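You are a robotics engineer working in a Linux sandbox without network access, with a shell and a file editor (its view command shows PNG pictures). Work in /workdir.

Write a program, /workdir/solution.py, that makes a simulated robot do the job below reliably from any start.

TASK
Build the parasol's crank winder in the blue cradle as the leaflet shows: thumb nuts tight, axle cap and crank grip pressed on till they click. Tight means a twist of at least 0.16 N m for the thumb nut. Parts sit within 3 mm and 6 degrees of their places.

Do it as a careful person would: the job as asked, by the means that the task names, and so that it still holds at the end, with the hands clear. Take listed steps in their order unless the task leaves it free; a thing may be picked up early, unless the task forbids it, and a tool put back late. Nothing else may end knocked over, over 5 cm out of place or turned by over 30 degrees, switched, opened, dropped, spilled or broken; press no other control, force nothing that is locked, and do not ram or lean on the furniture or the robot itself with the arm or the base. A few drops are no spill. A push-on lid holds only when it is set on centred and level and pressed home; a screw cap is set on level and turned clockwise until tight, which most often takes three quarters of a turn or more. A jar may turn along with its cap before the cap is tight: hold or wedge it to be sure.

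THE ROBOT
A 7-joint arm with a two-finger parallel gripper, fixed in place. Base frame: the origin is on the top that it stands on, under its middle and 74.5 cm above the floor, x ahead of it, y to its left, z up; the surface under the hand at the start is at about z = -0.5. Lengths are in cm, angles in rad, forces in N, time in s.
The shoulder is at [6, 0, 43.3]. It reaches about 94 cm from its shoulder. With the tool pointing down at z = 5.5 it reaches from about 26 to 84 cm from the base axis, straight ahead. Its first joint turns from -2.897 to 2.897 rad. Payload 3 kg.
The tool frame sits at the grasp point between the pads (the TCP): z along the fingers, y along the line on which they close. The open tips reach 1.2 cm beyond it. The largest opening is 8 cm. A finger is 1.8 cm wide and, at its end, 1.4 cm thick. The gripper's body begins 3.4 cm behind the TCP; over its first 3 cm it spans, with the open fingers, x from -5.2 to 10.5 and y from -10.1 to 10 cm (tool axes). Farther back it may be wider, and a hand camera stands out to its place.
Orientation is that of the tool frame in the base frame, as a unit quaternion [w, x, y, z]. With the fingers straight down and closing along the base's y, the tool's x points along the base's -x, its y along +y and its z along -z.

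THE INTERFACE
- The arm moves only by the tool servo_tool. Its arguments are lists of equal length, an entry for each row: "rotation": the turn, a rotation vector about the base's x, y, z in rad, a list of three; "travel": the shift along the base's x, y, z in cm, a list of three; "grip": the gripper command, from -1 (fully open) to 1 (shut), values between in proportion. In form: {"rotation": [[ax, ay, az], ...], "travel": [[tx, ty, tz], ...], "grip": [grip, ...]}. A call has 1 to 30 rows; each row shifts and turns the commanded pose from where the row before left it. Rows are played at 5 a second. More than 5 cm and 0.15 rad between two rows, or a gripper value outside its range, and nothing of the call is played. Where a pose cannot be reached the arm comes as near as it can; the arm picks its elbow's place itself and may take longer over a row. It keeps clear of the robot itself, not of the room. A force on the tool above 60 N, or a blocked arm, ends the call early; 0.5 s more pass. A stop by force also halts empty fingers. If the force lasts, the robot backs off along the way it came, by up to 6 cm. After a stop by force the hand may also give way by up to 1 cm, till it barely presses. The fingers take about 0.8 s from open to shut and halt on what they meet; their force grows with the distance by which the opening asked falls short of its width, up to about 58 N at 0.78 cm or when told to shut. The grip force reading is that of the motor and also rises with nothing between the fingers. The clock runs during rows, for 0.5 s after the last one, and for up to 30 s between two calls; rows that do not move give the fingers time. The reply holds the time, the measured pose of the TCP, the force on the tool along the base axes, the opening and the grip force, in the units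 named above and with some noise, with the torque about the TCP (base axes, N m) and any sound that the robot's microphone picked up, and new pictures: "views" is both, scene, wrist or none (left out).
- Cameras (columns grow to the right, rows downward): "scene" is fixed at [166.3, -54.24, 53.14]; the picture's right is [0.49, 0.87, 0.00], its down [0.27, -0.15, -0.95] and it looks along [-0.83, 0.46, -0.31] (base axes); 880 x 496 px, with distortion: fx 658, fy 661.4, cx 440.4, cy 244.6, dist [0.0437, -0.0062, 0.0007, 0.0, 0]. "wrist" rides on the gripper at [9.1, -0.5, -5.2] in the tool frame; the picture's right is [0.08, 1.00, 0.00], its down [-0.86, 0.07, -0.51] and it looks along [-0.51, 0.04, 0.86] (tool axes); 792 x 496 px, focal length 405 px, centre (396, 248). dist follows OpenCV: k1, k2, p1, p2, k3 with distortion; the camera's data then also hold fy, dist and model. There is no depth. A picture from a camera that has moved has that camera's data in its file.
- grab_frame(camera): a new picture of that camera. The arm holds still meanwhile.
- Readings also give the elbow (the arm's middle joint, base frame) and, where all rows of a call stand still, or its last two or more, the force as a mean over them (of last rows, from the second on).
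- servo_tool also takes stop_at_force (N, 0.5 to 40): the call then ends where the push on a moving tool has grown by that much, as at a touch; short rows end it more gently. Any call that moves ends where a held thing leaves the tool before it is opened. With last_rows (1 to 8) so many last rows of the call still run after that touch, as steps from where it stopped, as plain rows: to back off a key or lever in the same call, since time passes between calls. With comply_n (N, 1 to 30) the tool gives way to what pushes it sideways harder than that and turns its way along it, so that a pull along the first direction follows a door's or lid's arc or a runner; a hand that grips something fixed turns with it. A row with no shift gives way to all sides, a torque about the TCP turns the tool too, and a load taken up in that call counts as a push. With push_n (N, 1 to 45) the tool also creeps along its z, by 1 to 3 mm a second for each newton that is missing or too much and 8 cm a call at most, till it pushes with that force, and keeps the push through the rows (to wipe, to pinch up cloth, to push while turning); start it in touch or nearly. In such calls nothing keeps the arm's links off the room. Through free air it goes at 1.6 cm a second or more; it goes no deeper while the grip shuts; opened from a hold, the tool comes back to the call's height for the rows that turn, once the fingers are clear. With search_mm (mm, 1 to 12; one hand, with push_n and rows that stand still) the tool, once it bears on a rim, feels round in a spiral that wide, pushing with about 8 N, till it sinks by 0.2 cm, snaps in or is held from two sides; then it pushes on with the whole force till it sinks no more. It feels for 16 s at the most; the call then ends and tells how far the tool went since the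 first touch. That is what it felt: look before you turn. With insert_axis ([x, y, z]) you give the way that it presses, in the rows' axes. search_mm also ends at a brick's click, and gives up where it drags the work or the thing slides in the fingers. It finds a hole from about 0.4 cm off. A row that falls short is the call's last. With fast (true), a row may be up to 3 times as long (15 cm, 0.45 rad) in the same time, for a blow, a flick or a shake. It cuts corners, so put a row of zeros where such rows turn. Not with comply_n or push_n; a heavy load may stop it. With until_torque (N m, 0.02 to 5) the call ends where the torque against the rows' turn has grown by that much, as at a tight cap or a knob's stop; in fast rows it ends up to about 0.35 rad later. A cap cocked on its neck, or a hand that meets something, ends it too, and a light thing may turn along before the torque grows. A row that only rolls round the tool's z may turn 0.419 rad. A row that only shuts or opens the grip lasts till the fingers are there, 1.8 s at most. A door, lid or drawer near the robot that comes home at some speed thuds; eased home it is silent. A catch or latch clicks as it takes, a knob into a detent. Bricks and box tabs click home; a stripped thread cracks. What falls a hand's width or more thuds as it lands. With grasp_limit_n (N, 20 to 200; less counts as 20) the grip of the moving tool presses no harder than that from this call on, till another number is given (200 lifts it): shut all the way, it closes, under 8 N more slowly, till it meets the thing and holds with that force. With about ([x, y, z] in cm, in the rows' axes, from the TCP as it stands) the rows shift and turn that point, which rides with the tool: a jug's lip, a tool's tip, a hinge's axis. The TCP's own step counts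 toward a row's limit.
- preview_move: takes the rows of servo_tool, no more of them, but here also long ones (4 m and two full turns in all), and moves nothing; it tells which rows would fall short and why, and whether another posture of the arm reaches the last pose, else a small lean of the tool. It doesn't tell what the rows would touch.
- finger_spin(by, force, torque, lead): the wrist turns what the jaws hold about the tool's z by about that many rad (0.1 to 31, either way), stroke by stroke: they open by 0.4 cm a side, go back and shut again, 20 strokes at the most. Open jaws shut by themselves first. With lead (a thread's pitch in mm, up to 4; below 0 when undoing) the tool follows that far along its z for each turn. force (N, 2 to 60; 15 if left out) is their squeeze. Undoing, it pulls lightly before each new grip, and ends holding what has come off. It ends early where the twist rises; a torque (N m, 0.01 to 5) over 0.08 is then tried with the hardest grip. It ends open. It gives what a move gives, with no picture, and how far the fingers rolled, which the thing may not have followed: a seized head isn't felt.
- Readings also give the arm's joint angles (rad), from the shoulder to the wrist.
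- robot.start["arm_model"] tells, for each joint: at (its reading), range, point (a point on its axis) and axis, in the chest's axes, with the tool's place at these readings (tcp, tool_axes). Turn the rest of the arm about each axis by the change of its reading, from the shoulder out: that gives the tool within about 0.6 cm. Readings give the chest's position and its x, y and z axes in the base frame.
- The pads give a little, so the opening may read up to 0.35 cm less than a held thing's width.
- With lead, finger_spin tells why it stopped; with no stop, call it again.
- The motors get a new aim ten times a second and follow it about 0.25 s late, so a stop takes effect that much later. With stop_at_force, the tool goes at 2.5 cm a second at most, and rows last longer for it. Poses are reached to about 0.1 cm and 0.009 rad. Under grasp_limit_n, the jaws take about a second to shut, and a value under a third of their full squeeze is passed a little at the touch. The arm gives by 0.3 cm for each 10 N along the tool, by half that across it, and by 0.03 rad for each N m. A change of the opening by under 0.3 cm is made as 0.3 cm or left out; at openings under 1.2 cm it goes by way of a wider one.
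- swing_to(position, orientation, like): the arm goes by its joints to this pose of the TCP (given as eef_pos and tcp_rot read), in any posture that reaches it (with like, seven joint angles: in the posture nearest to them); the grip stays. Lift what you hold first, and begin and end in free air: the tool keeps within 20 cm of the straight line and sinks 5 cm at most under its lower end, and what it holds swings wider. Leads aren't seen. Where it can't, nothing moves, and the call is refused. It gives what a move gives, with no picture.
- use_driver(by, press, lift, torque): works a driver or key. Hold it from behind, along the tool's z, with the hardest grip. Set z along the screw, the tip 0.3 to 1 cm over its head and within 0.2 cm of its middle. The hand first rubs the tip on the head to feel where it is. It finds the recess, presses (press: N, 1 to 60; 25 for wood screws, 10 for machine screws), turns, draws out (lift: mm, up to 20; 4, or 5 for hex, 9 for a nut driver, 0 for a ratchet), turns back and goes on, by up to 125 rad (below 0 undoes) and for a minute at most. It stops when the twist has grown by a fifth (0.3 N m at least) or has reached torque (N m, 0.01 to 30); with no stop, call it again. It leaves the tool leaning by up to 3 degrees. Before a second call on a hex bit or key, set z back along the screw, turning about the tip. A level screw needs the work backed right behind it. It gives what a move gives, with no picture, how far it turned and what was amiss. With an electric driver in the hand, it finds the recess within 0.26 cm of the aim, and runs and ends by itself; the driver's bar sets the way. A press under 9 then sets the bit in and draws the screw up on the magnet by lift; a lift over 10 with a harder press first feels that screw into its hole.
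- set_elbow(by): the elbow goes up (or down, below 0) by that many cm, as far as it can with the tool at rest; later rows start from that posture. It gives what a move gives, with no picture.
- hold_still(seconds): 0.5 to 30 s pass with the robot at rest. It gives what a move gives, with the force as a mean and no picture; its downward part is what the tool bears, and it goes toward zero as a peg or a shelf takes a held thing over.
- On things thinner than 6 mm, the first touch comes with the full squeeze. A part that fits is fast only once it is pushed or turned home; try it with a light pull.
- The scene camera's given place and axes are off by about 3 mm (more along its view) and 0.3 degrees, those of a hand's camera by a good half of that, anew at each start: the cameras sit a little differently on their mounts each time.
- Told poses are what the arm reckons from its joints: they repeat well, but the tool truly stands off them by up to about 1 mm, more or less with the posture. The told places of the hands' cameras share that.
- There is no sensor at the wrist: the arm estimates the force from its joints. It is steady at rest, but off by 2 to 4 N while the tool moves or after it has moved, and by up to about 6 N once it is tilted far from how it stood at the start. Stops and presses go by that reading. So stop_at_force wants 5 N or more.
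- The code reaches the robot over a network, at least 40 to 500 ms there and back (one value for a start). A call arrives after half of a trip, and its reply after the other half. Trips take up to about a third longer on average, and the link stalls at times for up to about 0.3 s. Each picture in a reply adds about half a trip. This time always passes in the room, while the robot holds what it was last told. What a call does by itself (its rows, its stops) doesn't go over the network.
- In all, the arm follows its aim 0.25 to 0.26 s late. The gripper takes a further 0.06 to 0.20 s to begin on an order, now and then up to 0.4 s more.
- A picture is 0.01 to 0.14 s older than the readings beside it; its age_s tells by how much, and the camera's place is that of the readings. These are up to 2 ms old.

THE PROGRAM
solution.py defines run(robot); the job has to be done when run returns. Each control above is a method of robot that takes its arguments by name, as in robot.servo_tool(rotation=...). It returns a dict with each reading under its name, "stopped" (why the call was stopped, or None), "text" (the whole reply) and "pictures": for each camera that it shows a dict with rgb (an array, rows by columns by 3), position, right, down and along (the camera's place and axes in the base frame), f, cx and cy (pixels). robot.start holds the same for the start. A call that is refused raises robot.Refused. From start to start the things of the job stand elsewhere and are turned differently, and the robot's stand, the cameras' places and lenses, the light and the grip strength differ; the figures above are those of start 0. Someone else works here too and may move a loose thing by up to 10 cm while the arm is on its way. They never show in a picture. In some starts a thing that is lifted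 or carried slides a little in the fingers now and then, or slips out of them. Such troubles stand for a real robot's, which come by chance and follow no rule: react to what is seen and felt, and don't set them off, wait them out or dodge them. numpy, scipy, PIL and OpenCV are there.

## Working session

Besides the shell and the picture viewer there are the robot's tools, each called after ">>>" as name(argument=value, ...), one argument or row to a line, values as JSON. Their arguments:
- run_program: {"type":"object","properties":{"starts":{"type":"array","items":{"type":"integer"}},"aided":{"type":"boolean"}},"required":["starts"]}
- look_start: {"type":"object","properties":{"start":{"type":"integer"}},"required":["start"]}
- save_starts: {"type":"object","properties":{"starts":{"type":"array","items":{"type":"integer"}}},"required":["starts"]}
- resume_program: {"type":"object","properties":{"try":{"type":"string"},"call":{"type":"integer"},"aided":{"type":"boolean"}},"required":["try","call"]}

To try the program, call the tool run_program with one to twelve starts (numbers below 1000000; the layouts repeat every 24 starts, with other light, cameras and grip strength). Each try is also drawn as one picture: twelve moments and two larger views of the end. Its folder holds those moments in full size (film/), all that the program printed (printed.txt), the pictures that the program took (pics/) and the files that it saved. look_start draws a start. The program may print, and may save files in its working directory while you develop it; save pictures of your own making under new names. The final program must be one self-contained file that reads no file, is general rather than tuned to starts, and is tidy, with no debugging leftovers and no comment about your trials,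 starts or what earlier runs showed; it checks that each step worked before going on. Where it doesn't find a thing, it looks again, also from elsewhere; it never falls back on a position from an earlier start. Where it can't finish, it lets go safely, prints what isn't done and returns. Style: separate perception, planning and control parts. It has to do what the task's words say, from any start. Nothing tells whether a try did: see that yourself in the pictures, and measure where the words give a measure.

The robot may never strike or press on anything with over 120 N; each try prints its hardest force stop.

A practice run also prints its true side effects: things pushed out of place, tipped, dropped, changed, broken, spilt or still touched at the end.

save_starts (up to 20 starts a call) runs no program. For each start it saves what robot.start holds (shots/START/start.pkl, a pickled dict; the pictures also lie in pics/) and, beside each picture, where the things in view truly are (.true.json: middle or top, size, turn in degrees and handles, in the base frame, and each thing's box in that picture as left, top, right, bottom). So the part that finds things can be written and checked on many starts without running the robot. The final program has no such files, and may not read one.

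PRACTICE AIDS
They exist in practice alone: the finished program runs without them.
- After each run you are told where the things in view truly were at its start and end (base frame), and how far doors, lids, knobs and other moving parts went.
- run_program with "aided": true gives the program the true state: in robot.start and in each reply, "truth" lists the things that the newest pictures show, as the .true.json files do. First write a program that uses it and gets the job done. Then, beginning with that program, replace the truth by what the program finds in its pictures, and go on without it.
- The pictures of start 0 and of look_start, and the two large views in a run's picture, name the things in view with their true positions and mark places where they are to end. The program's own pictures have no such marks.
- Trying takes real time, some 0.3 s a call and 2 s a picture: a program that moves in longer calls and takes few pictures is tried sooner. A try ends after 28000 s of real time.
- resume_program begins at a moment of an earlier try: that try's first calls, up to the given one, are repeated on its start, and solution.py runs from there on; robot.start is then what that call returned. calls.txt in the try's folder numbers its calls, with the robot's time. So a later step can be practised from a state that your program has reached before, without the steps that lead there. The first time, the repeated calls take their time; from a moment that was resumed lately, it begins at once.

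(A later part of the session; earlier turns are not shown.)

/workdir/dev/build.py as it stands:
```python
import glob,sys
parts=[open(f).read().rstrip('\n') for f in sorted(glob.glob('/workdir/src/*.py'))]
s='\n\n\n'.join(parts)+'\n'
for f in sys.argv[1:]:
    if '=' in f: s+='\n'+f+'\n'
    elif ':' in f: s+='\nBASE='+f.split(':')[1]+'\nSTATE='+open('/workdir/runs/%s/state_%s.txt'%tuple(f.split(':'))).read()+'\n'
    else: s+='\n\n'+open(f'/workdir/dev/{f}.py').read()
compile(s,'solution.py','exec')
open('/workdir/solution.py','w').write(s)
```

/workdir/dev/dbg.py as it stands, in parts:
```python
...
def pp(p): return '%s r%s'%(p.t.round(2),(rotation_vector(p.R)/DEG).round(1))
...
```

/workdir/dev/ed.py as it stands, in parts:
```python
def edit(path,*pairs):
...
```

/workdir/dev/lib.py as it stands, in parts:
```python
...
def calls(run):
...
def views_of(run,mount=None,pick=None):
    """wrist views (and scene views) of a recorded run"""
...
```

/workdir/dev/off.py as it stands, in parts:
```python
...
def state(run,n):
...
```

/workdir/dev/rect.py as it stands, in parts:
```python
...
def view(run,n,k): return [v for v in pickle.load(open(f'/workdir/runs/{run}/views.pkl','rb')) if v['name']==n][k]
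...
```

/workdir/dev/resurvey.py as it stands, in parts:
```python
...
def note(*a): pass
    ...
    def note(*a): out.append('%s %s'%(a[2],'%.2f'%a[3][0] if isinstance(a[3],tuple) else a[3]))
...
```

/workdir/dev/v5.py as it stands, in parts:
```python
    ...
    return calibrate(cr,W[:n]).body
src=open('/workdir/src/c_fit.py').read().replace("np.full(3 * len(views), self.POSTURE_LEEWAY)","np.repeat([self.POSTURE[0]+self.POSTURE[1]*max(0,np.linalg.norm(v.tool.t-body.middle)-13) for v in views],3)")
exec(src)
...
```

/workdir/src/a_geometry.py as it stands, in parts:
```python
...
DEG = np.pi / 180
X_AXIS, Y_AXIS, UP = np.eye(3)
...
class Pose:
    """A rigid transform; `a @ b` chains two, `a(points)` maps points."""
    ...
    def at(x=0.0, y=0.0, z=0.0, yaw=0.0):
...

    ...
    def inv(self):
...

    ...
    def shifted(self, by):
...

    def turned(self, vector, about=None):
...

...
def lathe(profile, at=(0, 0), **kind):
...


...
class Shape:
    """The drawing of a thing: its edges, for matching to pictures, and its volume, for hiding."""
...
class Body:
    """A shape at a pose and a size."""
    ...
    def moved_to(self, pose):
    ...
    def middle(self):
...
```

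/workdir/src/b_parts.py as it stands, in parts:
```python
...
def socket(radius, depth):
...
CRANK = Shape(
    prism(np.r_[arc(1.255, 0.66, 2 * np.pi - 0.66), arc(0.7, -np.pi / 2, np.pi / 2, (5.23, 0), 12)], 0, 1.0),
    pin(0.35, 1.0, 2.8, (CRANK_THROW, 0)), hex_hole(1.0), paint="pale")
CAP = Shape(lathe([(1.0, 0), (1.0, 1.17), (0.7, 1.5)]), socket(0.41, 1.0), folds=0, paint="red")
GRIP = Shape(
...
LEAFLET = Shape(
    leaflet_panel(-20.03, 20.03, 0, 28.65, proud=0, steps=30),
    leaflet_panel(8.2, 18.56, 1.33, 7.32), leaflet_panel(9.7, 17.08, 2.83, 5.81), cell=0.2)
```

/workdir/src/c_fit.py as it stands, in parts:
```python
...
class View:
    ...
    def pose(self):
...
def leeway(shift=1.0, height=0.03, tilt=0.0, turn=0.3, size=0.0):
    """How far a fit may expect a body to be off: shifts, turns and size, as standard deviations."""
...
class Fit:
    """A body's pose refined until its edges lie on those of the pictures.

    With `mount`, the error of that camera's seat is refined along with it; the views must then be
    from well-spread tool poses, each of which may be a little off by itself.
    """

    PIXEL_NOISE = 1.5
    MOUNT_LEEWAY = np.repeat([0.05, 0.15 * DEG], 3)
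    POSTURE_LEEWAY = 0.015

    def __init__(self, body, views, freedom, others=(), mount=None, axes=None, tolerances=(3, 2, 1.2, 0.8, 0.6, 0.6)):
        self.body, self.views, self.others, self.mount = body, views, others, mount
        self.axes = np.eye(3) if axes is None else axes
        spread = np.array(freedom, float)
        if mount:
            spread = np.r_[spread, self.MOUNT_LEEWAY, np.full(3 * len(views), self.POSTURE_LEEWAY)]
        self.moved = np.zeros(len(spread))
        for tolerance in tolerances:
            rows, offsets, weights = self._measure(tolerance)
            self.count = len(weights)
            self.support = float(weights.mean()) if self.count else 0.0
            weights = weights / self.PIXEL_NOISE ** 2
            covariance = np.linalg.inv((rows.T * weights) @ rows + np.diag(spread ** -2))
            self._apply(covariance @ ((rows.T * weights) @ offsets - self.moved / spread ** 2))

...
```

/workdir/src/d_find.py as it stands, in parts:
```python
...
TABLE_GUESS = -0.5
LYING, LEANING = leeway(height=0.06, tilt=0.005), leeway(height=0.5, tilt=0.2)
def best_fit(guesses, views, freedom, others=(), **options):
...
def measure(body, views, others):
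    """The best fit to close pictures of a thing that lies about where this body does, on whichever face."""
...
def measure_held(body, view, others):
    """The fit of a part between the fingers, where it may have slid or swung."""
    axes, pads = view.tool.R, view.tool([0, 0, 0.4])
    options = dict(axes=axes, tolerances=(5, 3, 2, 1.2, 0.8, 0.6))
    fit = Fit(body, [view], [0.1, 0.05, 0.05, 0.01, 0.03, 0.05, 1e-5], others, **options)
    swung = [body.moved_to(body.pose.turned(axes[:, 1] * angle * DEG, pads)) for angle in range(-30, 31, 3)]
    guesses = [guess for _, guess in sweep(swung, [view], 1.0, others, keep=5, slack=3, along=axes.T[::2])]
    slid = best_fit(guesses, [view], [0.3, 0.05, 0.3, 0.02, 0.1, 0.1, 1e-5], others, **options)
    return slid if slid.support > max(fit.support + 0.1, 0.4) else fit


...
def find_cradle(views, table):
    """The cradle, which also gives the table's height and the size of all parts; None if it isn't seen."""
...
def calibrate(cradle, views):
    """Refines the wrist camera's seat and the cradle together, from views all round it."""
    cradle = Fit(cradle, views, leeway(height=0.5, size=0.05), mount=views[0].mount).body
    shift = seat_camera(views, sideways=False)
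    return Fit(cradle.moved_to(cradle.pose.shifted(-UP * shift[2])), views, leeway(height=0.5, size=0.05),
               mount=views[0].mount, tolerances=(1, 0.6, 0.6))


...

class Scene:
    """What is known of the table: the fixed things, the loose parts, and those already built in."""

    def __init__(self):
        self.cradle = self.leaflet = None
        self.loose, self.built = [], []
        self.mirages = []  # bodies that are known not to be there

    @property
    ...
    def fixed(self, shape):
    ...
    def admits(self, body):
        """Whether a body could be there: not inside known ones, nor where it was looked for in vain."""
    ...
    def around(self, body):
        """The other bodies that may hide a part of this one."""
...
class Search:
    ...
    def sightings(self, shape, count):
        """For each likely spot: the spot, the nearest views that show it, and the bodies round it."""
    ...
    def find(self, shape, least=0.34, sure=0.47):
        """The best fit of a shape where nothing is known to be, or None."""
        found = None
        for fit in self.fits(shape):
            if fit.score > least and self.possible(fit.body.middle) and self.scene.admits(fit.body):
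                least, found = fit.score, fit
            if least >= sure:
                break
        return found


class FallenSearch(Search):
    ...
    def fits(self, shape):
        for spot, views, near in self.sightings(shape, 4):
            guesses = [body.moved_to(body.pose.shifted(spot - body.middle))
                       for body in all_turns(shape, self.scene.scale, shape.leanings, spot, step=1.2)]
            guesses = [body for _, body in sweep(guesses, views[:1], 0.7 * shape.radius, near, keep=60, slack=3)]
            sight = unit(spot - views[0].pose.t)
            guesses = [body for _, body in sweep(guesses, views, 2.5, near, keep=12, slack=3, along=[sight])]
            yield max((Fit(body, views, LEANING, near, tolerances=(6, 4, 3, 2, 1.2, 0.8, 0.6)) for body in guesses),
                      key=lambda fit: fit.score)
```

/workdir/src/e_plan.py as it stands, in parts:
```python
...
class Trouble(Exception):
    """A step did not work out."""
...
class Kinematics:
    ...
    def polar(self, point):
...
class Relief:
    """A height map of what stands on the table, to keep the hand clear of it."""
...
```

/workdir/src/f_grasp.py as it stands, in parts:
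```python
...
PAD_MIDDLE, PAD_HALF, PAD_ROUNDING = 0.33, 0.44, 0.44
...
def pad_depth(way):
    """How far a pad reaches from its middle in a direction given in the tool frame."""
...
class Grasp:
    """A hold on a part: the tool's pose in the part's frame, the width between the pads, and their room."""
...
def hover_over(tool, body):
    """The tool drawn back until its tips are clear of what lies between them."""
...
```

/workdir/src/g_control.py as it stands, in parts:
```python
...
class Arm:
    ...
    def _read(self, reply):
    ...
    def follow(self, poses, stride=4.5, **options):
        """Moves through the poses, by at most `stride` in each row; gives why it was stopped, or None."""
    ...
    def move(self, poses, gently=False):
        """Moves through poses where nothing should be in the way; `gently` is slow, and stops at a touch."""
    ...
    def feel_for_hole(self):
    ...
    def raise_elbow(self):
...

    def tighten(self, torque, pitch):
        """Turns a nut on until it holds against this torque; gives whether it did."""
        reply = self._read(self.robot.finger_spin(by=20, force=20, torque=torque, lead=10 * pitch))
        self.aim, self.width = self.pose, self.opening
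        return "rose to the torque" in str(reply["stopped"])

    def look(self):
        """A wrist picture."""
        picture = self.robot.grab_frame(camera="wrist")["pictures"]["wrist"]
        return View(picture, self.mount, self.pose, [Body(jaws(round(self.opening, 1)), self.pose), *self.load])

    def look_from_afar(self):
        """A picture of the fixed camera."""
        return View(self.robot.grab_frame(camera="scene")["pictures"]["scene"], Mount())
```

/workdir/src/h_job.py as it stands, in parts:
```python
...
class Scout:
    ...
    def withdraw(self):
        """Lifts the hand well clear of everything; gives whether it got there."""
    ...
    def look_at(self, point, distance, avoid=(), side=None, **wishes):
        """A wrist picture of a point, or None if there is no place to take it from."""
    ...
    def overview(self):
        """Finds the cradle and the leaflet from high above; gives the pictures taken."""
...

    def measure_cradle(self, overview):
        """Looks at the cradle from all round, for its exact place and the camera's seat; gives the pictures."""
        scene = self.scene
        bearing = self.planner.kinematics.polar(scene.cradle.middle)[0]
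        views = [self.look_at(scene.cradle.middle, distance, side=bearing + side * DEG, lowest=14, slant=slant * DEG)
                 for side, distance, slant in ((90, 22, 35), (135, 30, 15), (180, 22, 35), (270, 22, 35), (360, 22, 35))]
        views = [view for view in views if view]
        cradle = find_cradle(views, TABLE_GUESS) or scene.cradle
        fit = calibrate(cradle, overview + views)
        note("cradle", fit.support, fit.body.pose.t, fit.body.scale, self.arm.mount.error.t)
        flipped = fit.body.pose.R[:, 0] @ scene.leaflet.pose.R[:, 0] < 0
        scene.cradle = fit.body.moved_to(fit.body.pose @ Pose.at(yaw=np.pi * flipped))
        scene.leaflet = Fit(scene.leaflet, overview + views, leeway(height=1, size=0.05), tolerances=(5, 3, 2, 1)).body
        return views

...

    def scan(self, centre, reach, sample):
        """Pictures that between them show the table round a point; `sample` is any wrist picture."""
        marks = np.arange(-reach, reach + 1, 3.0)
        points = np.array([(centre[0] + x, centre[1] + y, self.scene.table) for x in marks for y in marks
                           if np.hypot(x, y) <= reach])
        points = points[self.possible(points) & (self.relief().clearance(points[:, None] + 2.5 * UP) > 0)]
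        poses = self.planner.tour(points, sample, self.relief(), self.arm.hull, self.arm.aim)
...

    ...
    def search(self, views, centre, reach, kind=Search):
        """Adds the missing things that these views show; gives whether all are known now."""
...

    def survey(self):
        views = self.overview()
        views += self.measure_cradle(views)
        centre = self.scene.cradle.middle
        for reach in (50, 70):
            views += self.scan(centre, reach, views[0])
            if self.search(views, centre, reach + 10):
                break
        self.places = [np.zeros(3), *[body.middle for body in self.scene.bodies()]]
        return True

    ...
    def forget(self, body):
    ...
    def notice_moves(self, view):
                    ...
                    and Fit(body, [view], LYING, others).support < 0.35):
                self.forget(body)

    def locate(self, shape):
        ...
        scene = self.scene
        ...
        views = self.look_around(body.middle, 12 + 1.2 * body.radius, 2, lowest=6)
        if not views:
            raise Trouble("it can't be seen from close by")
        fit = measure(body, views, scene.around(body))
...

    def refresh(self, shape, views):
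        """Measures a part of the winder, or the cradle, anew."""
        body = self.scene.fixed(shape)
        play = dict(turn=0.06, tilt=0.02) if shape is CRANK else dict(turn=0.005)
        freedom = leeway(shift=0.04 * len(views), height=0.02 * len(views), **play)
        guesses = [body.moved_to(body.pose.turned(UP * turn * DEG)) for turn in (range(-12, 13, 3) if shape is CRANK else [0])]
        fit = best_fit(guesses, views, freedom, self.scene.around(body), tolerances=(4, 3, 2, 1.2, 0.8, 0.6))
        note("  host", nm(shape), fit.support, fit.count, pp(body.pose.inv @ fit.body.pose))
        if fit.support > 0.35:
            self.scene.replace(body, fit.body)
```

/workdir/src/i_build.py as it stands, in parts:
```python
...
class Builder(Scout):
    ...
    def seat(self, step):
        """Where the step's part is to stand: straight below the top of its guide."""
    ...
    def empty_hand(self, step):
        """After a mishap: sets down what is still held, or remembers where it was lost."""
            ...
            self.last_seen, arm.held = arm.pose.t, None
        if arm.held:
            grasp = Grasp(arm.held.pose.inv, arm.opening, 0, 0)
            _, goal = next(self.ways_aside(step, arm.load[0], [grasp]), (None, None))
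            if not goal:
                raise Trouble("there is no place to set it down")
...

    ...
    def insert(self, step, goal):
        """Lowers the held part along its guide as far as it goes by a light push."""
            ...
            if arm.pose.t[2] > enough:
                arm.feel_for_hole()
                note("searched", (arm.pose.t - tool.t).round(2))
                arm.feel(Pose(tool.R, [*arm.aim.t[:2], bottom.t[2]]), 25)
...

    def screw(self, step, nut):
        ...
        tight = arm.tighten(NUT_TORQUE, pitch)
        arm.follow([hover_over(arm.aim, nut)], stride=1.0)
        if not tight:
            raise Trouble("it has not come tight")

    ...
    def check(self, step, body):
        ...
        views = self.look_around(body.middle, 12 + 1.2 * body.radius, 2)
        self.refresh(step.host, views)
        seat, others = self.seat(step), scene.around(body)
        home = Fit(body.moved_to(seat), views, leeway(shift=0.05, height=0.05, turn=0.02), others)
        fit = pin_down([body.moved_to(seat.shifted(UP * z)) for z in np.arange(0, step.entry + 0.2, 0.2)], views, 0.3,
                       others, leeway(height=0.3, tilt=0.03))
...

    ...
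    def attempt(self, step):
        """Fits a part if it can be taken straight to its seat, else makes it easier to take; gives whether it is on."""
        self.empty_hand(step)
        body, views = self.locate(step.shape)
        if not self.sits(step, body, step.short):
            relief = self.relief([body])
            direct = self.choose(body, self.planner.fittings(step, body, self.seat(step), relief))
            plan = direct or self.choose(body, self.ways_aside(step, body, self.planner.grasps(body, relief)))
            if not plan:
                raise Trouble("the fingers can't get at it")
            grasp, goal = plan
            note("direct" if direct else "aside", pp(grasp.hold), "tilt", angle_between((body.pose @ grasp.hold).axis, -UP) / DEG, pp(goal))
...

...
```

View /workdir/view/a.png

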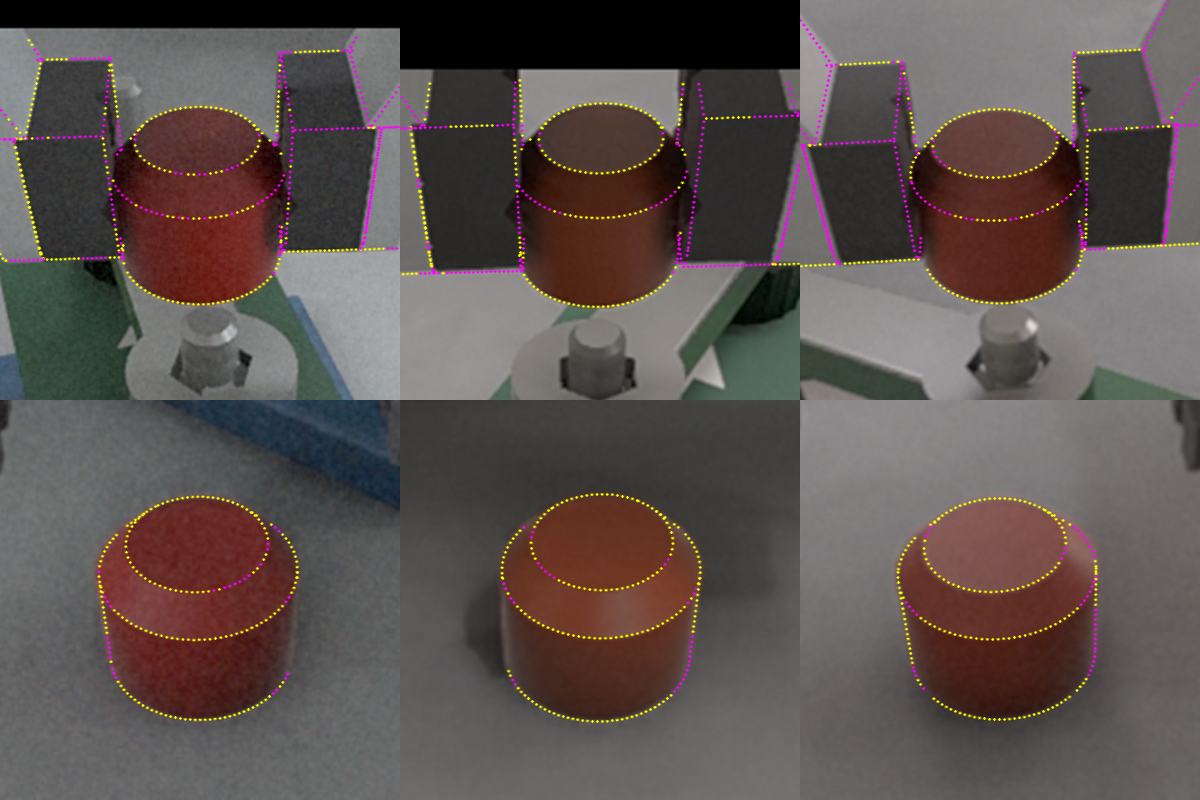

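```bash
cd /workdir && python3 - <<'E'
import re,glob,numpy as np,collections
np.set_printoptions(suppress=True,precision=2,linewidth=200)
D=collections.defaultdict(list)
for f in glob.glob('runs/02[5-9]*/log.txt')+glob.glob('runs/03*/log.txt'):
    for l in open(f):
        if '=====' in l: step=l.split('===== ')[1].split(' STATE')[0]; first=True
        if '] held' in l and first:
            v=[float(x) for x in re.findall(r'-?\d+\.?\d*',l.split('held')[1])]; first=False
            D[step].append((-0.83*v[2]+0.56*v[4],0.56*v[2]+0.83*v[4],v[3]))
for k,v in D.items(): v=np.array(v); print(k,len(v),'along',np.median(v[:,0]).round(2),np.sort(v[:,0]),'perp',np.median(v[:,1]).round(2))
E
```

```text
case 11 along -0.02 [-0.09 -0.05 -0.04 -0.04 -0.02 -0.02 -0.02 -0.01 -0.01  0.02  0.03] perp -0.0
lower bush 35 along -0.07 [-0.13 -0.11 -0.1  -0.1  -0.1  -0.09 -0.09 -0.09 -0.08 -0.08 -0.08 -0.08 -0.08 -0.08 -0.08 -0.08 -0.07 -0.07 -0.07 -0.07 -0.06 -0.06 -0.06 -0.06 -0.06 -0.06 -0.06 -0.05 -0.04 -0.04 -0.04 -0.04 -0.04
 -0.01  0.01] perp -0.02
axle 8 along -0.05 [-0.1  -0.1  -0.06 -0.06 -0.03 -0.02 -0.01  0.01] perp 0.03
spool 8 along -0.01 [-0.07 -0.03 -0.02 -0.02 -0.01  0.01  0.01  0.02] perp -0.02
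ratchet wheel 8 along -0.02 [-0.05 -0.04 -0.03 -0.02 -0.02 -0.01 -0.01  0.01] perp -0.02
pawl 8 along 0.05 [0.01 0.02 0.03 0.05 0.06 0.06 0.08 0.12] perp -0.01
hood 8 along 0.01 [-0.06 -0.05 -0.05 -0.01  0.02  0.04  0.13  0.18] perp -0.02
first thumb nut 8 along 0.0 [-0.04 -0.03 -0.01 -0.    0.01  0.01  0.03  0.04] perp -0.03
second thumb nut 7 along 0.0 [-0.02 -0.   -0.    0.    0.    0.02  0.04] perp -0.01
upper bush 7 along -0.04 [-0.06 -0.05 -0.05 -0.04  0.01  0.03  0.04] perp -0.02
crank arm 8 along -0.08 [-0.15 -0.14 -0.1  -0.08 -0.07 -0.06 -0.06 -0.04] perp -0.0
axle cap 6 along 0.13 [0.09 0.1  0.12 0.13 0.13 0.17] perp -0.02
crank grip 6 along -0.05 [-0.11 -0.1  -0.06 -0.04 -0.03 -0.  ] perp -0.02
```

```bash
cd /workdir/dev && cat > v9.py <<'E'
from off import *
data=[]
for run,st,picks in (('031_start1',557,[100]),('031_start35',587,[105]),('031_start4',552,[102])):
    s,m,_=state(run,st)
    W,_=views_of(run,m,pick=[picks[0]-3,picks[0]-2,picks[0]-1,picks[0]]); data.append((s,W))
for prof in ([(1.0, 0), (1.0, 1.17), (0.7, 1.5)],[(1.0, 0), (1.0, 1.2), (0.7, 1.5)],[(0.99, 0), (0.99, 1.17), (0.69, 1.49)],[(0.97,0),(1.0, 0.03), (1.0, 1.17), (0.69, 1.5)],[(0.99, 0), (0.99, 1.2), (0.69, 1.5)],[(1.0, 0), (1.0, 1.15), (0.7, 1.47)],[(0.985, 0), (0.985, 1.17), (0.69, 1.48)]):
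    S=Shape(lathe(prof), socket(0.41, 1.0), folds=0, paint="red"); out=[]
    for s,W in data:
        v=W[3]; b=[b for b in s.loose if b.shape is CAP][0]
        g=Fit(Body(S,b.pose,b.scale),[W[0],W[1],W[2],W[2]],LYING)
        b=Body(S,Pose.at(*(v.tool.t-UP*(0.3*s.scale+pad_depth(UP)+PAD_MIDDLE))),s.scale)
        f=measure_held(b,v,s.built); d=v.tool.inv(f.body.pose.t)-v.tool.inv(b.pose.t)
        out.append((g.support,g.body.pose.t[2]-s.table,f.support,d@(-.83,0,.56)))
    print(prof,np.mean(out,0))
E
python3 v9.py | sed 's/  */ /g'
```

```text
[(1.0, 0), (1.0, 1.17), (0.7, 1.5)] [0.617 0.075 0.623 0.149]
[(1.0, 0), (1.0, 1.2), (0.7, 1.5)] [0.591 0.062 0.663 0.166]
[(0.99, 0), (0.99, 1.17), (0.69, 1.49)] [0.64 0.081 0.634 0.093]
[(0.97, 0), (1.0, 0.03), (1.0, 1.17), (0.69, 1.5)] [0.634 0.075 0.657 0.067]
[(0.99, 0), (0.99, 1.2), (0.69, 1.5)] [0.593 0.062 0.633 0.13 ]
[(1.0, 0), (1.0, 1.15), (0.7, 1.47)] [0.653 0.101 0.672 0.072]
[(0.985, 0), (0.985, 1.17), (0.69, 1.48)] [0.635 0.085 0.647 0.054]
```

```bash
cd /workdir/dev && cat ed.py && python3 - <<'E'
from ed import edit
edit('/workdir/src/b_parts.py',("lathe([(1.0, 0), (1.0, 1.17), (0.7, 1.5)])","lathe([(0.97, 0), (1.0, 0.03), (1.0, 1.16), (0.69, 1.48)])"))
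edit('/workdir/src/c_fit.py',("    POSTURE_LEEWAY = 0.015\n","    POSTURE_LEEWAY = 0.0012  # for each cm between the tool and the body\n"),
("            spread = np.r_[spread, self.MOUNT_LEEWAY, np.full(3 * len(views), self.POSTURE_LEEWAY)]\n",
"            distances = [np.linalg.norm(view.tool.t - body.middle) for view in views]\n            spread = np.r_[spread, self.MOUNT_LEEWAY, self.POSTURE_LEEWAY * np.repeat(distances, 3)]\n"))
edit('/workdir/src/d_find.py',("[0.1, 0.05, 0.05, 0.01, 0.03, 0.05, 1e-5]","[0.1, 0.05, 0.05, 0.01, 0.03, 0.05, 0.005]"),
("""        for spot, views, near in self.sightings(shape, 4):
            guesses =""","""        for spot, views, near in self.sightings(shape, 4):
            if not near:
                continue
            guesses ="""),
("""            if fit.score > least and self.possible(fit.body.middle) and self.scene.admits(fit.body):
                least, found = fit.score, fit
""","""            score = fit.score * (1 if len(fit.views) > 1 else 0.8)
            if score > least and self.possible(fit.body.middle) and self.scene.admits(fit.body):
                least, found = score, fit
"""))
edit('/workdir/src/g_control.py',
(("    def tighten(","    def look(self)"),'''    def tighten(self, torque, pitch):
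        """Turns a nut on until it holds against this torque; gives whether it did."""
        reply = self._read(self.robot.finger_spin(by=31, force=20, torque=torque, lead=10 * pitch))
        self.aim, self.width = self.pose, self.opening
        return "rose to the torque" in str(reply["stopped"])

    def unwind(self, middle):
        """Rolls the tool back until the last joint is well within its range, which has this middle."""
        excess = self.joints[6] - np.clip(self.joints[6], middle - 1.5, middle + 1.5)
        if excess:
            self.move([self.aim @ Pose.at(yaw=-excess)])

'''))
edit('/workdir/src/h_job.py',
(("    def measure_cradle(","    def scan("),'''    def circle_cradle(self):
        """Looks at the cradle from close by and from all round; gives the pictures."""
        scene = self.scene
        bearing = self.planner.kinematics.polar(scene.cradle.middle)[0]
        views = [self.look_at(scene.cradle.middle, distance, side=bearing + side * DEG, lowest=14, slant=slant * DEG)
                 for side, distance, slant in ((90, 22, 35), (135, 30, 15), (180, 22, 35), (270, 22, 35), (360, 22, 35))]
        views = [view for view in views if view]
        scene.cradle = find_cradle(views, TABLE_GUESS) or scene.cradle
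        scene.leaflet = refine_leaflet(scene.leaflet, views)
        return views

    def measure_cradle(self, views):
        """Fixes the cradle's exact place, with its y axis toward the leaflet, and the camera's seat."""
        scene = self.scene
        cradle = calibrate(scene.cradle, views)
        note("cradle", 1.0, cradle.pose.t, cradle.scale, pp(self.arm.mount.error))
        flipped = cradle.pose.R[:, 0] @ scene.leaflet.pose.R[:, 0] < 0
        scene.cradle = cradle.moved_to(cradle.pose @ Pose.at(yaw=np.pi * flipped))
        scene.leaflet = refine_leaflet(scene.leaflet, views)

    def possible(self, points):
        """Which points a part could lie at: on the table, at whose back the leaflet stands, and in reach."""
        leaflet = self.scene.leaflet
        radius = np.linalg.norm((points - self.planner.kinematics.shoulder)[..., :2], axis=-1)
        across, depth, _ = np.moveaxis(leaflet.pose.inv(points), -1, 0)
        on_table = (depth < 15) & (depth > -58) & (np.abs(across) < 60)
        off_leaflet = (depth < -1) | (np.abs(across) > LEAFLET.high[0] * leaflet.scale + 1)
        off_platform = ((points < Relief.PLATFORM.low) | (points > Relief.PLATFORM.high))[..., :2].any(-1)
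        return (radius < 92) & on_table & off_leaflet & off_platform

'''),
(("    def survey(self):","        self.places = [np.zeros(3)"),'''    def survey(self):
        """Finds the cradle and all the parts round it."""
        views = self.overview()
        views += self.circle_cradle()
        centre = self.scene.cradle.middle
        views += self.scan(centre, 50, views[0])
        self.measure_cradle(views)
        if not self.search(views, centre, 60):
            self.search(views + self.scan(centre, 70, views[0]), centre, 80)
'''),
(("        if not views:\n            raise Trouble(\"it can't be seen","            self.forget(body)\n            scene.mirages"),'''        fit = views and measure(body, views, scene.around(body))
        note("measure", *(fit and (fit.score, fit.support, "moved", (fit.body.middle - body.middle).round(2), "tilt", fit.body.tilt / DEG, "low", fit.body.lowest - scene.table)))
        if not fit or fit.score < 0.33:
'''),
(("        body = self.scene.fixed(shape)\n        play","        note(\"  host\""),'''        body = self.scene.fixed(shape)
        play = dict(turn=0.02 * len(views), tilt=0.02) if shape is CRANK else dict(turn=0.005)
        freedom = leeway(shift=0.04 * len(views), height=0.02 * len(views), **play)
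        options = dict(others=self.scene.around(body), tolerances=(4, 3, 2, 1.2, 0.8, 0.6))
        fit = Fit(body, views, freedom, **options)
        if shape is CRANK and (len(views) > 1 or fit.support < 0.35):
            swung = [body.moved_to(body.pose.turned(UP * turn * DEG)) for turn in range(-15, 16, 3)]
            fit = best_fit(swung, views, freedom, **options)
'''))
edit('/workdir/src/d_find.py',("""               mount=views[0].mount, tolerances=(1, 0.6, 0.6))
""","""               mount=views[0].mount, tolerances=(1, 0.6, 0.6)).body
"""),
("class Scene:","""def refine_leaflet(leaflet, views):
    return Fit(leaflet, views, leeway(height=1, size=0.05), tolerances=(5, 3, 2, 1)).body


class Scene:"""))
edit('/workdir/src/i_build.py',
("""                arm.feel_for_hole()
                note("searched\"""","""                if step.host is not CRANK or arm.pose.t[2] > tool.t[2] + step.entry * scale - 0.4:
                    arm.feel_for_hole()
                note("searched\""""),
("""        arm.follow([hover_over(arm.aim, nut)], stride=1.0)
        if not tight:""","""        arm.follow([hover_over(arm.aim, nut)], stride=1.0)
        arm.unwind(kinematics.range[6].mean())
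        if not tight:"""),
("""        self.refresh(step.host, views)
        seat, others""","""        self.refresh(step.host, views)
        if step.shape is CAP:
            self.refresh(CRANK, views)
        seat, others"""),
("""        if arm.held:
            grasp = Grasp(""","""        if arm.held:
            if arm.twisted:
                arm.raise_elbow()
            grasp = Grasp("""),
("""        self.empty_hand(step)
        body, views""","""        self.empty_hand(step)
        if self.arm.twisted:
            self.withdraw()
        body, views"""),
("""            if not plan:
                raise""","""            if not plan:
                self.scene.loose.sort(key=lambda other: other is not body)  # so that its twin is tried next
                raise"""))
E
sed -n '/def tighten/,/def look_from/p' ../src/g_control.py; sed -n '/def survey/,/def seek/p;/def locate/,$p' ../src/h_job.py; python3 - <<'E'
from lib import *
L=calls('031_start2')
# sign of joint 7 against a roll about tool z
m=L[0][2]['arm_model']; print(np.array(m['axis'][6]),np.array(m['tool_axes']),m['range'][6])
E
```

```text
def edit(path,*pairs):
    path='/workdir/'+path; s=open(path).read()
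    for a,b in pairs:
        if isinstance(a,tuple):
            i=s.index(a[0]); j=s.index(a[1],i) if a[1] else len(s); s=s[:i]+b+s[j:]
        else:
            assert s.count(a)==1,(path,a,s.count(a)); s=s.replace(a,b)
    open(path,'w').write(s)
    def tighten(self, torque, pitch):
        """Turns a nut on until it holds against this torque; gives whether it did."""
        reply = self._read(self.robot.finger_spin(by=20, force=20, torque=torque, lead=10 * pitch))
        self.aim, self.width = self.pose, self.opening
        return "rose to the torque" in str(reply["stopped"])

    def look(self):
        """A wrist picture."""
        picture = self.robot.grab_frame(camera="wrist")["pictures"]["wrist"]
        return View(picture, self.mount, self.pose, [Body(jaws(round(self.opening, 1)), self.pose), *self.load])

    def look_from_afar(self):
    def survey(self):
        views = self.overview()
        views += self.measure_cradle(views)
        centre = self.scene.cradle.middle
        for reach in (50, 70):
            views += self.scan(centre, reach, views[0])
            if self.search(views, centre, reach + 10):
                break
        self.places = [np.zeros(3), *[body.middle for body in self.scene.bodies()]]
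        return True

    def seek(self):
    def locate(self, shape):
        """A loose part, measured from close by, and the pictures that show it."""
        scene = self.scene
        if self.last_seen is not None or all(body.shape is not shape for body in scene.loose):
            self.seek()
        body = next((body for body in reversed(scene.loose) if body.shape is shape), None)
        if not body:
            raise Trouble("it was not found")
        self.arm.width = FULL_OPENING
        views = self.look_around(body.middle, 12 + 1.2 * body.radius, 2, lowest=6)
        if not views:
            raise Trouble("it can't be seen from close by")
        fit = measure(body, views, scene.around(body))
        note("measure", fit.score, fit.support, "moved", (fit.body.middle - body.middle).round(2), "tilt", fit.body.tilt / DEG, "low", fit.body.lowest - scene.table)
        if fit.score < 0.33:
            self.forget(body)
            scene.mirages.append(body)
            raise Trouble("it is not where it was seen")
        body = scene.replace(body, fit.body)
        for view in views:
            self.notice_moves(view)
        if self.last_seen is not None:
            raise Trouble("something near it has moved")
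        return body, views

    def refresh(self, shape, views):
        """Measures a part of the winder, or the cradle, anew."""
        body = self.scene.fixed(shape)
        play = dict(turn=0.06, tilt=0.02) if shape is CRANK else dict(turn=0.005)
        freedom = leeway(shift=0.04 * len(views), height=0.02 * len(views), **play)
        guesses = [body.moved_to(body.pose.turned(UP * turn * DEG)) for turn in (range(-12, 13, 3) if shape is CRANK else [0])]
        fit = best_fit(guesses, views, freedom, self.scene.around(body), tolerances=(4, 3, 2, 1.2, 0.8, 0.6))
        note("  host", nm(shape), fit.support, fit.count, pp(body.pose.inv @ fit.body.pose))
        if fit.support > 0.35:
            self.scene.replace(body, fit.body)
[-0. -0. -1.] [[-1.    -0.001  0.   ]
 [-0.001  1.    -0.   ]
 [-0.    -0.    -1.   ]] [-3.64774, 2.07694]Traceback (most recent call last):
  File "<stdin>", line 2, in <module>
  File "/workdir/dev/ed.py", line 2, in edit
    path='/workdir/'+path; s=open(path).read()
                             ~~~~^^^^^^
FileNotFoundError: [Errno 2] No such file or directory: '/workdir//workdir/src/b_parts.py'
```

```bash
cd /workdir/dev && sed -i "s#path='/workdir/'+path;#path=path if path[0]=='/' else '/workdir/'+path;#" ed.py && ls -t /tmp/bash_jobs.$UID | head -3; ls /tmp/bash_jobs.$UID/$(ls -t /tmp/bash_jobs.$UID | sed -n 2p); grep -l "circle_cradle" -r /tmp/bash_jobs.$UID | head
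```

```text
a2fa3243d0a0
a2fa3243d0a0
```

```bash
cd /workdir/dev && cat > /tmp/e1.py <<'E'
import sys; sys.path.insert(0,'/workdir/dev')
from ed import edit
edit('src/b_parts.py',("lathe([(1.0, 0), (1.0, 1.17), (0.7, 1.5)])","lathe([(0.97, 0), (1.0, 0.03), (1.0, 1.16), (0.69, 1.48)])"))
edit('src/c_fit.py',("    POSTURE_LEEWAY = 0.015\n","    POSTURE_LEEWAY = 0.0012  # for each cm between the tool and the body\n"),
("            spread = np.r_[spread, self.MOUNT_LEEWAY, np.full(3 * len(views), self.POSTURE_LEEWAY)]\n",
"            distances = [np.linalg.norm(view.tool.t - body.middle) for view in views]\n            spread = np.r_[spread, self.MOUNT_LEEWAY, self.POSTURE_LEEWAY * np.repeat(distances, 3)]\n"))
edit('src/d_find.py',("[0.1, 0.05, 0.05, 0.01, 0.03, 0.05, 1e-5]","[0.1, 0.05, 0.05, 0.01, 0.03, 0.05, 0.005]"),
("""        for spot, views, near in self.sightings(shape, 4):
            guesses =""","""        for spot, views, near in self.sightings(shape, 4):
            if not near:
                continue
            guesses ="""),
("""            if fit.score > least and self.possible(fit.body.middle) and self.scene.admits(fit.body):
                least, found = fit.score, fit
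""","""            score = fit.score * (1 if len(fit.views) > 1 else 0.8)
            if score > least and self.possible(fit.body.middle) and self.scene.admits(fit.body):
                least, found = score, fit
"""))
edit('src/g_control.py',
(("    def tighten(","    def look(self)"),'''    def tighten(self, torque, pitch):
        """Turns a nut on until it holds against this torque; gives whether it did."""
        reply = self._read(self.robot.finger_spin(by=31, force=20, torque=torque, lead=10 * pitch))
        self.aim, self.width = self.pose, self.opening
        return "rose to the torque" in str(reply["stopped"])

    def unwind(self, middle):
        """Rolls the tool back until the last joint is well within its range, which has this middle."""
        excess = self.joints[6] - np.clip(self.joints[6], middle - 1.5, middle + 1.5)
        if excess:
            self.move([self.aim @ Pose.at(yaw=-excess)])

'''))
edit('src/h_job.py',
(("    def measure_cradle(","    def scan("),'''    def circle_cradle(self):
        """Looks at the cradle from close by and from all round; gives the pictures."""
        scene = self.scene
        bearing = self.planner.kinematics.polar(scene.cradle.middle)[0]
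        views = [self.look_at(scene.cradle.middle, distance, side=bearing + side * DEG, lowest=14, slant=slant * DEG)
                 for side, distance, slant in ((90, 22, 35), (135, 30, 15), (180, 22, 35), (270, 22, 35), (360, 22, 35))]
        views = [view for view in views if view]
        scene.cradle = find_cradle(views, TABLE_GUESS) or scene.cradle
        scene.leaflet = refine_leaflet(scene.leaflet, views)
        return views

    def measure_cradle(self, views):
        """Fixes the cradle's exact place, with its y axis toward the leaflet, and the camera's seat."""
        scene = self.scene
        cradle = calibrate(scene.cradle, views)
        note("cradle", 1.0, cradle.pose.t, cradle.scale, pp(self.arm.mount.error))
        flipped = cradle.pose.R[:, 0] @ scene.leaflet.pose.R[:, 0] < 0
        scene.cradle = cradle.moved_to(cradle.pose @ Pose.at(yaw=np.pi * flipped))
        scene.leaflet = refine_leaflet(scene.leaflet, views)

    def possible(self, points):
        """Which points a part could lie at: on the table, at whose back the leaflet stands, and in reach."""
        leaflet = self.scene.leaflet
        radius = np.linalg.norm((points - self.planner.kinematics.shoulder)[..., :2], axis=-1)
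        across, depth, _ = np.moveaxis(leaflet.pose.inv(points), -1, 0)
        on_table = (depth < 15) & (depth > -58) & (np.abs(across) < 60)
        off_leaflet = (depth < -1) | (np.abs(across) > LEAFLET.high[0] * leaflet.scale + 1)
        off_platform = ((points < Relief.PLATFORM.low) | (points > Relief.PLATFORM.high))[..., :2].any(-1)
        return (radius < 92) & on_table & off_leaflet & off_platform

'''),
(("    def survey(self):","        self.places = [np.zeros(3)"),'''    def survey(self):
        """Finds the cradle and all the parts round it."""
        views = self.overview()
        views += self.circle_cradle()
        centre = self.scene.cradle.middle
        views += self.scan(centre, 50, views[0])
        self.measure_cradle(views)
        if not self.search(views, centre, 60):
            self.search(views + self.scan(centre, 70, views[0]), centre, 80)
'''),
(("        if not views:\n            raise Trouble(\"it can't be seen","            self.forget(body)\n            scene.mirages"),'''        fit = views and measure(body, views, scene.around(body))
        note("measure", *(fit and (fit.score, fit.support, "moved", (fit.body.middle - body.middle).round(2), "tilt", fit.body.tilt / DEG, "low", fit.body.lowest - scene.table)))
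        if not fit or fit.score < 0.33:
'''),
(("        body = self.scene.fixed(shape)\n        play","        note(\"  host\""),'''        body = self.scene.fixed(shape)
        play = dict(turn=0.02 * len(views), tilt=0.02) if shape is CRANK else dict(turn=0.005)
        freedom = leeway(shift=0.04 * len(views), height=0.02 * len(views), **play)
        options = dict(others=self.scene.around(body), tolerances=(4, 3, 2, 1.2, 0.8, 0.6))
        fit = Fit(body, views, freedom, **options)
        if shape is CRANK and (len(views) > 1 or fit.support < 0.35):
            swung = [body.moved_to(body.pose.turned(UP * turn * DEG)) for turn in range(-15, 16, 3)]
            fit = best_fit(swung, views, freedom, **options)
'''))
edit('src/d_find.py',("""               mount=views[0].mount, tolerances=(1, 0.6, 0.6))
""","""               mount=views[0].mount, tolerances=(1, 0.6, 0.6)).body
"""),
("class Scene:","""def refine_leaflet(leaflet, views):
    return Fit(leaflet, views, leeway(height=1, size=0.05), tolerances=(5, 3, 2, 1)).body


class Scene:"""))
edit('src/i_build.py',
("""                arm.feel_for_hole()
                note("searched\"""","""                if step.host is not CRANK or arm.pose.t[2] > tool.t[2] + step.entry * scale - 0.4:
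                    arm.feel_for_hole()
                note("searched\""""),
("""        arm.follow([hover_over(arm.aim, nut)], stride=1.0)
        if not tight:""","""        arm.follow([hover_over(arm.aim, nut)], stride=1.0)
        arm.unwind(kinematics.range[6].mean())
        if not tight:"""),
("""        self.refresh(step.host, views)
        seat, others""","""        self.refresh(step.host, views)
        if step.shape is CAP:
            self.refresh(CRANK, views)
        seat, others"""),
("""        if arm.held:
            grasp = Grasp(""","""        if arm.held:
            if arm.twisted:
                arm.raise_elbow()
            grasp = Grasp("""),
("""        self.empty_hand(step)
        body, views""","""        self.empty_hand(step)
        if self.arm.twisted:
            self.withdraw()
        body, views"""),
("""            if not plan:
                raise""","""            if not plan:
                self.scene.loose.sort(key=lambda other: other is not body)  # so that its twin is tried next
                raise"""))
E
python3 /tmp/e1.py && cd .. && python3 dev/build.py TRIES=8 dbg rec && cd dev && cat > v10.py <<'E'
from off import *
import glob,re
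# how good is the leaflet from the circle views alone, and where do true parts lie in its frame
for run in sorted(glob.glob('/workdir/runs/03*')):
    run=run.split('/')[-1]
    n=min(int(re.findall(r'state_(\d+)',f)[0]) for f in glob.glob(f'/workdir/runs/{run}/state_*.txt'))
    s,m,_=state(run,n); W,_=views_of(run,m,pick=range(6,11))
    g=s.leaflet.moved_to(s.leaflet.pose.shifted([0.3,0.2,0.2])); l=refine_leaflet(g,W)
    P=s.leaflet.pose.inv(np.array([b.middle for b in s.loose]))
    print(run,pp(s.leaflet.pose.inv@l.pose),round(l.scale/s.leaflet.scale,3),P.min(0)[:2].round(0),P.max(0)[:2].round(0))
E
python3 v10.py
```

```text
030_start11 [ 0.11   0.027 -0.004] r[-0. -0. -0.] 0.992 [-41. -36.] [21. -5.]
030_start13 [-0.006  0.029 -0.03 ] r[-0. -0. -0.] 1.003 [-28. -39.] [36. -0.]
030_start3 [-0.042  0.009 -0.003] r[ 0.  0. -0.] 1.001 [-35. -39.] [35. -0.]
031_start1 [-0.006  0.051 -0.039] r[ 0.  0. -0.] 1.001 [-30. -43.] [33.  6.]
031_start2 [-0.004  0.024 -0.028] r[-0.  0. -0.] 1.002 [-28. -39.] [28. -4.]
031_start27 [-0.016 -0.028  0.028] r[ 0.  0. -0.] 0.999 [-35. -40.] [35. -0.]
031_start35 [-0.003  0.005 -0.007] r[-0. -0. -0.] 1.001 [-41. -36.] [21. -4.]
031_start4 [ 0.009  0.008 -0.   ] r[-0.  0. -0.] 1.0 [-35. -47.] [27. -6.]
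031_start5 [-0.057 -0.089  0.285] r[-0.  -0.  -0.1] 0.992 [-42. -67.] [35. -1.]
```

>>> run_program(
  starts=[5,2,6,8,9],
  aided=true,
)

```text
start 5: the program ran to its end; ended at 481 s after 253 calls; force stops 0; side effects: none; picture: runs/032_start5/film.png
truly, at the start (base frame, cm): green winder case middle [69.4, -46.2, 2.9], turned 54.0 degrees; brass bush middle [46.0, -30.8, 0.2], turned -15.0 degrees; hex axle middle [64.1, -24.5, 4.3], turned 171.0 degrees; cord spool middle [48.7, -43.2, 0.3], turned 60.0 degrees; ratchet wheel middle [32.5, -0.2, 0.1], turned -145.0 degrees; red pawl middle [32.1, -28.5, 0.0], turned 124.0 degrees; green hood middle [32.3, -14.0, 2.0], turned 63.0 degrees; brass bush middle [49.8, -3.8, 0.2], turned -83.0 degrees; crank arm middle [56.0, -39.7, 0.9], turned -115.0 degrees; thumb nut middle [26.3, 1.0, 0.1], turned -108.0 degrees; thumb nut middle [43.3, 14.9, 0.1], turned -178.0 degrees; red axle cap middle [37.8, 1.8, 0.2], turned 77.0 degrees; crank grip middle [56.3, -8.2, 0.6], turned 152.0 degrees
truly, at the end (base frame, cm): green winder case middle [44.0, 5.9, 2.9], turned -41.0 degrees; brass bush middle [46.0, -30.8, 0.2], turned -15.0 degrees; hex axle middle [64.1, -24.5, 4.3], turned 171.0 degrees; cord spool middle [48.7, -43.2, 0.3], turned 60.0 degrees; ratchet wheel middle [32.5, -0.2, 0.1], turned -145.0 degrees; red pawl middle [32.1, -28.5, 0.0], turned 124.0 degrees; green hood middle [32.3, -14.0, 2.0], turned 63.0 degrees; brass bush middle [41.8, -2.6, 0.2], turned -82.0 degrees; crank arm middle [56.0, -39.7, 0.9], turned -115.0 degrees; thumb nut middle [26.3, 1.0, 0.1], turned -108.0 degrees; thumb nut middle [43.3, 14.9, 0.1], turned -178.0 degrees; red axle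 cap middle [37.8, 1.8, 0.2], turned 77.0 degrees; crank grip middle [56.3, -8.2, 0.6], turned 152.0 degrees; leaflet middle [70.5, 2.3, 13.7], turned -47.0 degrees; wooden axle block middle [64.2, -24.5, 0.8], turned -76.0 degrees
[131 p48] ===== withdrawal STATE 250
real 421 cpu 126 pics 48

start 2: the program ran to its end; ended at 1478 s after 767 calls; force stops 0; side effects: none; picture: runs/032_start2/film.png
truly, at the start (base frame, cm): green winder case middle [4.3, -31.2, 2.6], turned 19.0 degrees; brass bush middle [33.1, -42.8, 0.0], turned 83.0 degrees; hex axle middle [14.4, -64.9, 3.8], turned -177.0 degrees; cord spool middle [37.6, -29.1, 0.1], turned 128.0 degrees; ratchet wheel middle [29.6, -50.3, 0.0], turned 85.0 degrees; red pawl middle [6.1, -48.4, -0.2], turned -68.0 degrees; green hood middle [18.5, -80.4, 1.8], turned -111.0 degrees; brass bush middle [29.0, -61.2, 0.0], turned -109.0 degrees; crank arm middle [-2.9, -62.3, 0.7], turned -94.0 degrees; thumb nut middle [30.3, -55.2, 0.0], turned 102.0 degrees; thumb nut middle [18.5, -24.3, 0.0], turned -132.0 degrees; red axle cap middle [6.2, -38.0, 0.1], turned 145.0 degrees; crank grip middle [27.6, -45.9, 0.4], turned -130.0 degrees; wooden axle block middle [14.4, -64.9, 0.6], turned -113.0 degrees
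truly, at the end (base frame, cm): green winder case middle [18.1, -47.1, 3.4], turned -98.0 degrees; brass bush middle [18.1, -46.5, 6.4], turned -23.0 degrees; green hood middle [18.0, -47.1, 4.0], turned -98.0 degrees; crank arm middle [17.8, -49.0, 8.4], turned -97.0 degrees; thumb nut middle [17.3, -52.7, 6.2], turned -130.0 degrees; thumb nut middle [18.9, -41.5, 6.2], turned -10.0 degrees; red axle cap middle [18.1, -46.5, 8.9], turned 55.0 degrees; crank grip middle [17.4, -51.8, 9.7], turned -166.0 degrees; wooden axle block middle [14.4, -64.9, 0.6], turned -113.0 degrees; leaflet middle [47.7, -56.9, 13.2], turned -98.0 degrees
[457 p130] ===== withdrawal STATE 765
real 1787 cpu 124 pics 130

start 6: the program ran to its end; ended at 1019 s after 821 calls; force stops 0; side effects: cw cap is still touched; picture: runs/032_start6/film.png
truly, at the start (base frame, cm): green winder case middle [15.7, 33.4, 2.4], turned 26.0 degrees; brass bush middle [40.3, 10.5, -0.2], turned -112.0 degrees; hex axle middle [66.2, 33.5, 3.7], turned 58.0 degrees; cord spool middle [38.4, 33.9, -0.1], turned 167.0 degrees; ratchet wheel middle [37.4, 0.8, -0.2], turned -125.0 degrees; red pawl middle [59.4, 12.8, -0.3], turned 165.0 degrees; green hood middle [84.3, 19.3, 1.6], turned -179.0 degrees; brass bush middle [71.5, 13.3, -0.2], turned -167.0 degrees; crank arm middle [52.8, 16.3, 0.5], turned -4.0 degrees; thumb nut middle [32.2, 23.2, -0.2], turned 129.0 degrees; thumb nut middle [66.3, 25.5, -0.2], turned 28.0 degrees; red axle cap middle [21.2, 9.6, -0.1], turned -7.0 degrees; crank grip middle [52.2, 34.7, 0.2], turned -27.0 degrees
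truly, at the end (base frame, cm): green winder case middle [49.7, 25.3, 3.2], turned 2.0 degrees; brass bush middle [49.2, 25.2, 6.2], turned -109.0 degrees; hex axle middle [49.2, 25.3, 4.7], turned 122.0 degrees; green hood middle [49.8, 25.2, 3.8], turned 2.0 degrees; crank arm middle [51.7, 25.3, 8.2], turned 2.0 degrees; thumb nut middle [55.3, 25.5, 6.0], turned 109.0 degrees; thumb nut middle [44.1, 25.2, 6.0], turned 20.0 degrees; red axle cap middle [21.2, 9.7, -0.1], turned -8.0 degrees; crank grip middle [52.2, 34.7, 0.2], turned -27.0 degrees
withdrawal: no clear route was found
real 1331 cpu 126 pics 108

start 8: the program ran to its end; ended at 1939 s after 857 calls; force stops 1, the hardest at 60 N; side effects: none; picture: runs/032_start8/film.png
truly, at the start (base frame, cm): green winder case middle [69.0, 29.8, 3.0], turned 134.0 degrees; brass bush middle [58.0, 57.6, 0.4], turned 64.0 degrees; hex axle middle [43.0, 10.6, 4.2], turned 3.0 degrees; cord spool middle [40.6, 37.0, 0.5], turned -60.0 degrees; ratchet wheel middle [57.8, 46.5, 0.4], turned -36.0 degrees; red pawl middle [22.5, 4.2, 0.3], turned -126.0 degrees; green hood middle [48.3, -4.1, 2.2], turned -35.0 degrees; brass bush middle [74.6, 41.2, 0.4], turned 26.0 degrees; crank arm middle [57.8, 14.0, 1.1], turned -62.0 degrees; thumb nut middle [32.5, 18.7, 0.4], turned -125.0 degrees; thumb nut middle [40.8, 18.7, 0.4], turned -103.0 degrees; red axle cap middle [76.8, 44.7, 0.5], turned 138.0 degrees; crank grip middle [68.6, 51.2, 0.8], turned 150.0 degrees; wooden axle block middle [43.0, 10.6, 1.0], turned -139.0 degrees
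truly, at the end (base frame, cm): green winder case middle [50.3, 26.6, 3.8], turned -136.0 degrees; hex axle middle [50.7, 27.1, 5.2], turned -77.0 degrees; green hood middle [50.2, 26.6, 4.4], turned -135.0 degrees; brass bush middle [74.6, 41.2, 0.4], turned 26.0 degrees; crank arm middle [57.8, 14.0, 1.1], turned -62.0 degrees; thumb nut middle [46.3, 22.7, 6.6], turned -64.0 degrees; thumb nut middle [54.3, 30.5, 6.6], turned 42.0 degrees; red axle cap middle [76.8, 44.7, 0.5], turned 138.0 degrees; crank grip middle [68.6, 51.2, 0.8], turned 150.0 degrees; wooden axle block middle [43.0, 10.6, 1.0], turned -139.0 degrees; leaflet middle [77.6, 10.7, 13.1], turned -134.0 degrees
[476 p153] ===== withdrawal STATE 855
real 2505 cpu 169 pics 153

start 9: the program ran to its end; ended at 1501 s after 738 calls; force stops 2, the hardest at 648 N; side effects: none; picture: runs/032_start9/film.png
truly, at the start (base frame, cm): green winder case middle [22.7, 43.2, 2.3], turned 140.0 degrees; brass bush middle [35.2, 6.8, -0.2], turned -122.0 degrees; hex axle middle [75.0, 13.5, 3.5], turned -166.0 degrees; cord spool middle [70.5, -9.8, -0.1], turned -106.0 degrees; ratchet wheel middle [41.7, 4.7, -0.2], turned 143.0 degrees; red pawl middle [36.7, 29.7, -0.3], turned 9.0 degrees; green hood middle [87.9, 5.6, 1.5], turned -10.0 degrees; brass bush middle [87.5, 14.3, -0.2], turned -98.0 degrees; crank arm middle [46.8, 27.0, 0.5], turned 112.0 degrees; thumb nut middle [40.7, 29.0, -0.2], turned -51.0 degrees; thumb nut middle [40.6, 14.0, -0.2], turned -125.0 degrees; red axle cap middle [62.3, 24.3, -0.1], turned -5.0 degrees; crank grip middle [43.4, 18.0, 0.2], turned 120.0 degrees
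truly, at the end (base frame, cm): green winder case middle [56.6, 13.1, 3.1], turned -12.0 degrees; hex axle middle [56.1, 13.3, 4.5], turned -132.0 degrees; green hood middle [56.6, 13.1, 3.7], turned -12.0 degrees; brass bush middle [87.5, 14.3, -0.2], turned -98.0 degrees; crank arm middle [46.8, 27.0, 0.5], turned 112.0 degrees; thumb nut middle [51.3, 14.2, 5.8], turned -116.0 degrees; thumb nut middle [46.0, 0.3, -0.2], turned -100.0 degrees; red axle cap middle [62.3, 24.3, -0.1], turned -5.0 degrees; crank grip middle [43.4, 18.0, 0.2], turned 120.0 degrees; wooden axle block middle [75.0, 13.5, 0.4], turned -23.0 degrees
[449 p124] down [ 0.02 -0.06 -0.04]
real 2408 cpu 135 pics 124
```

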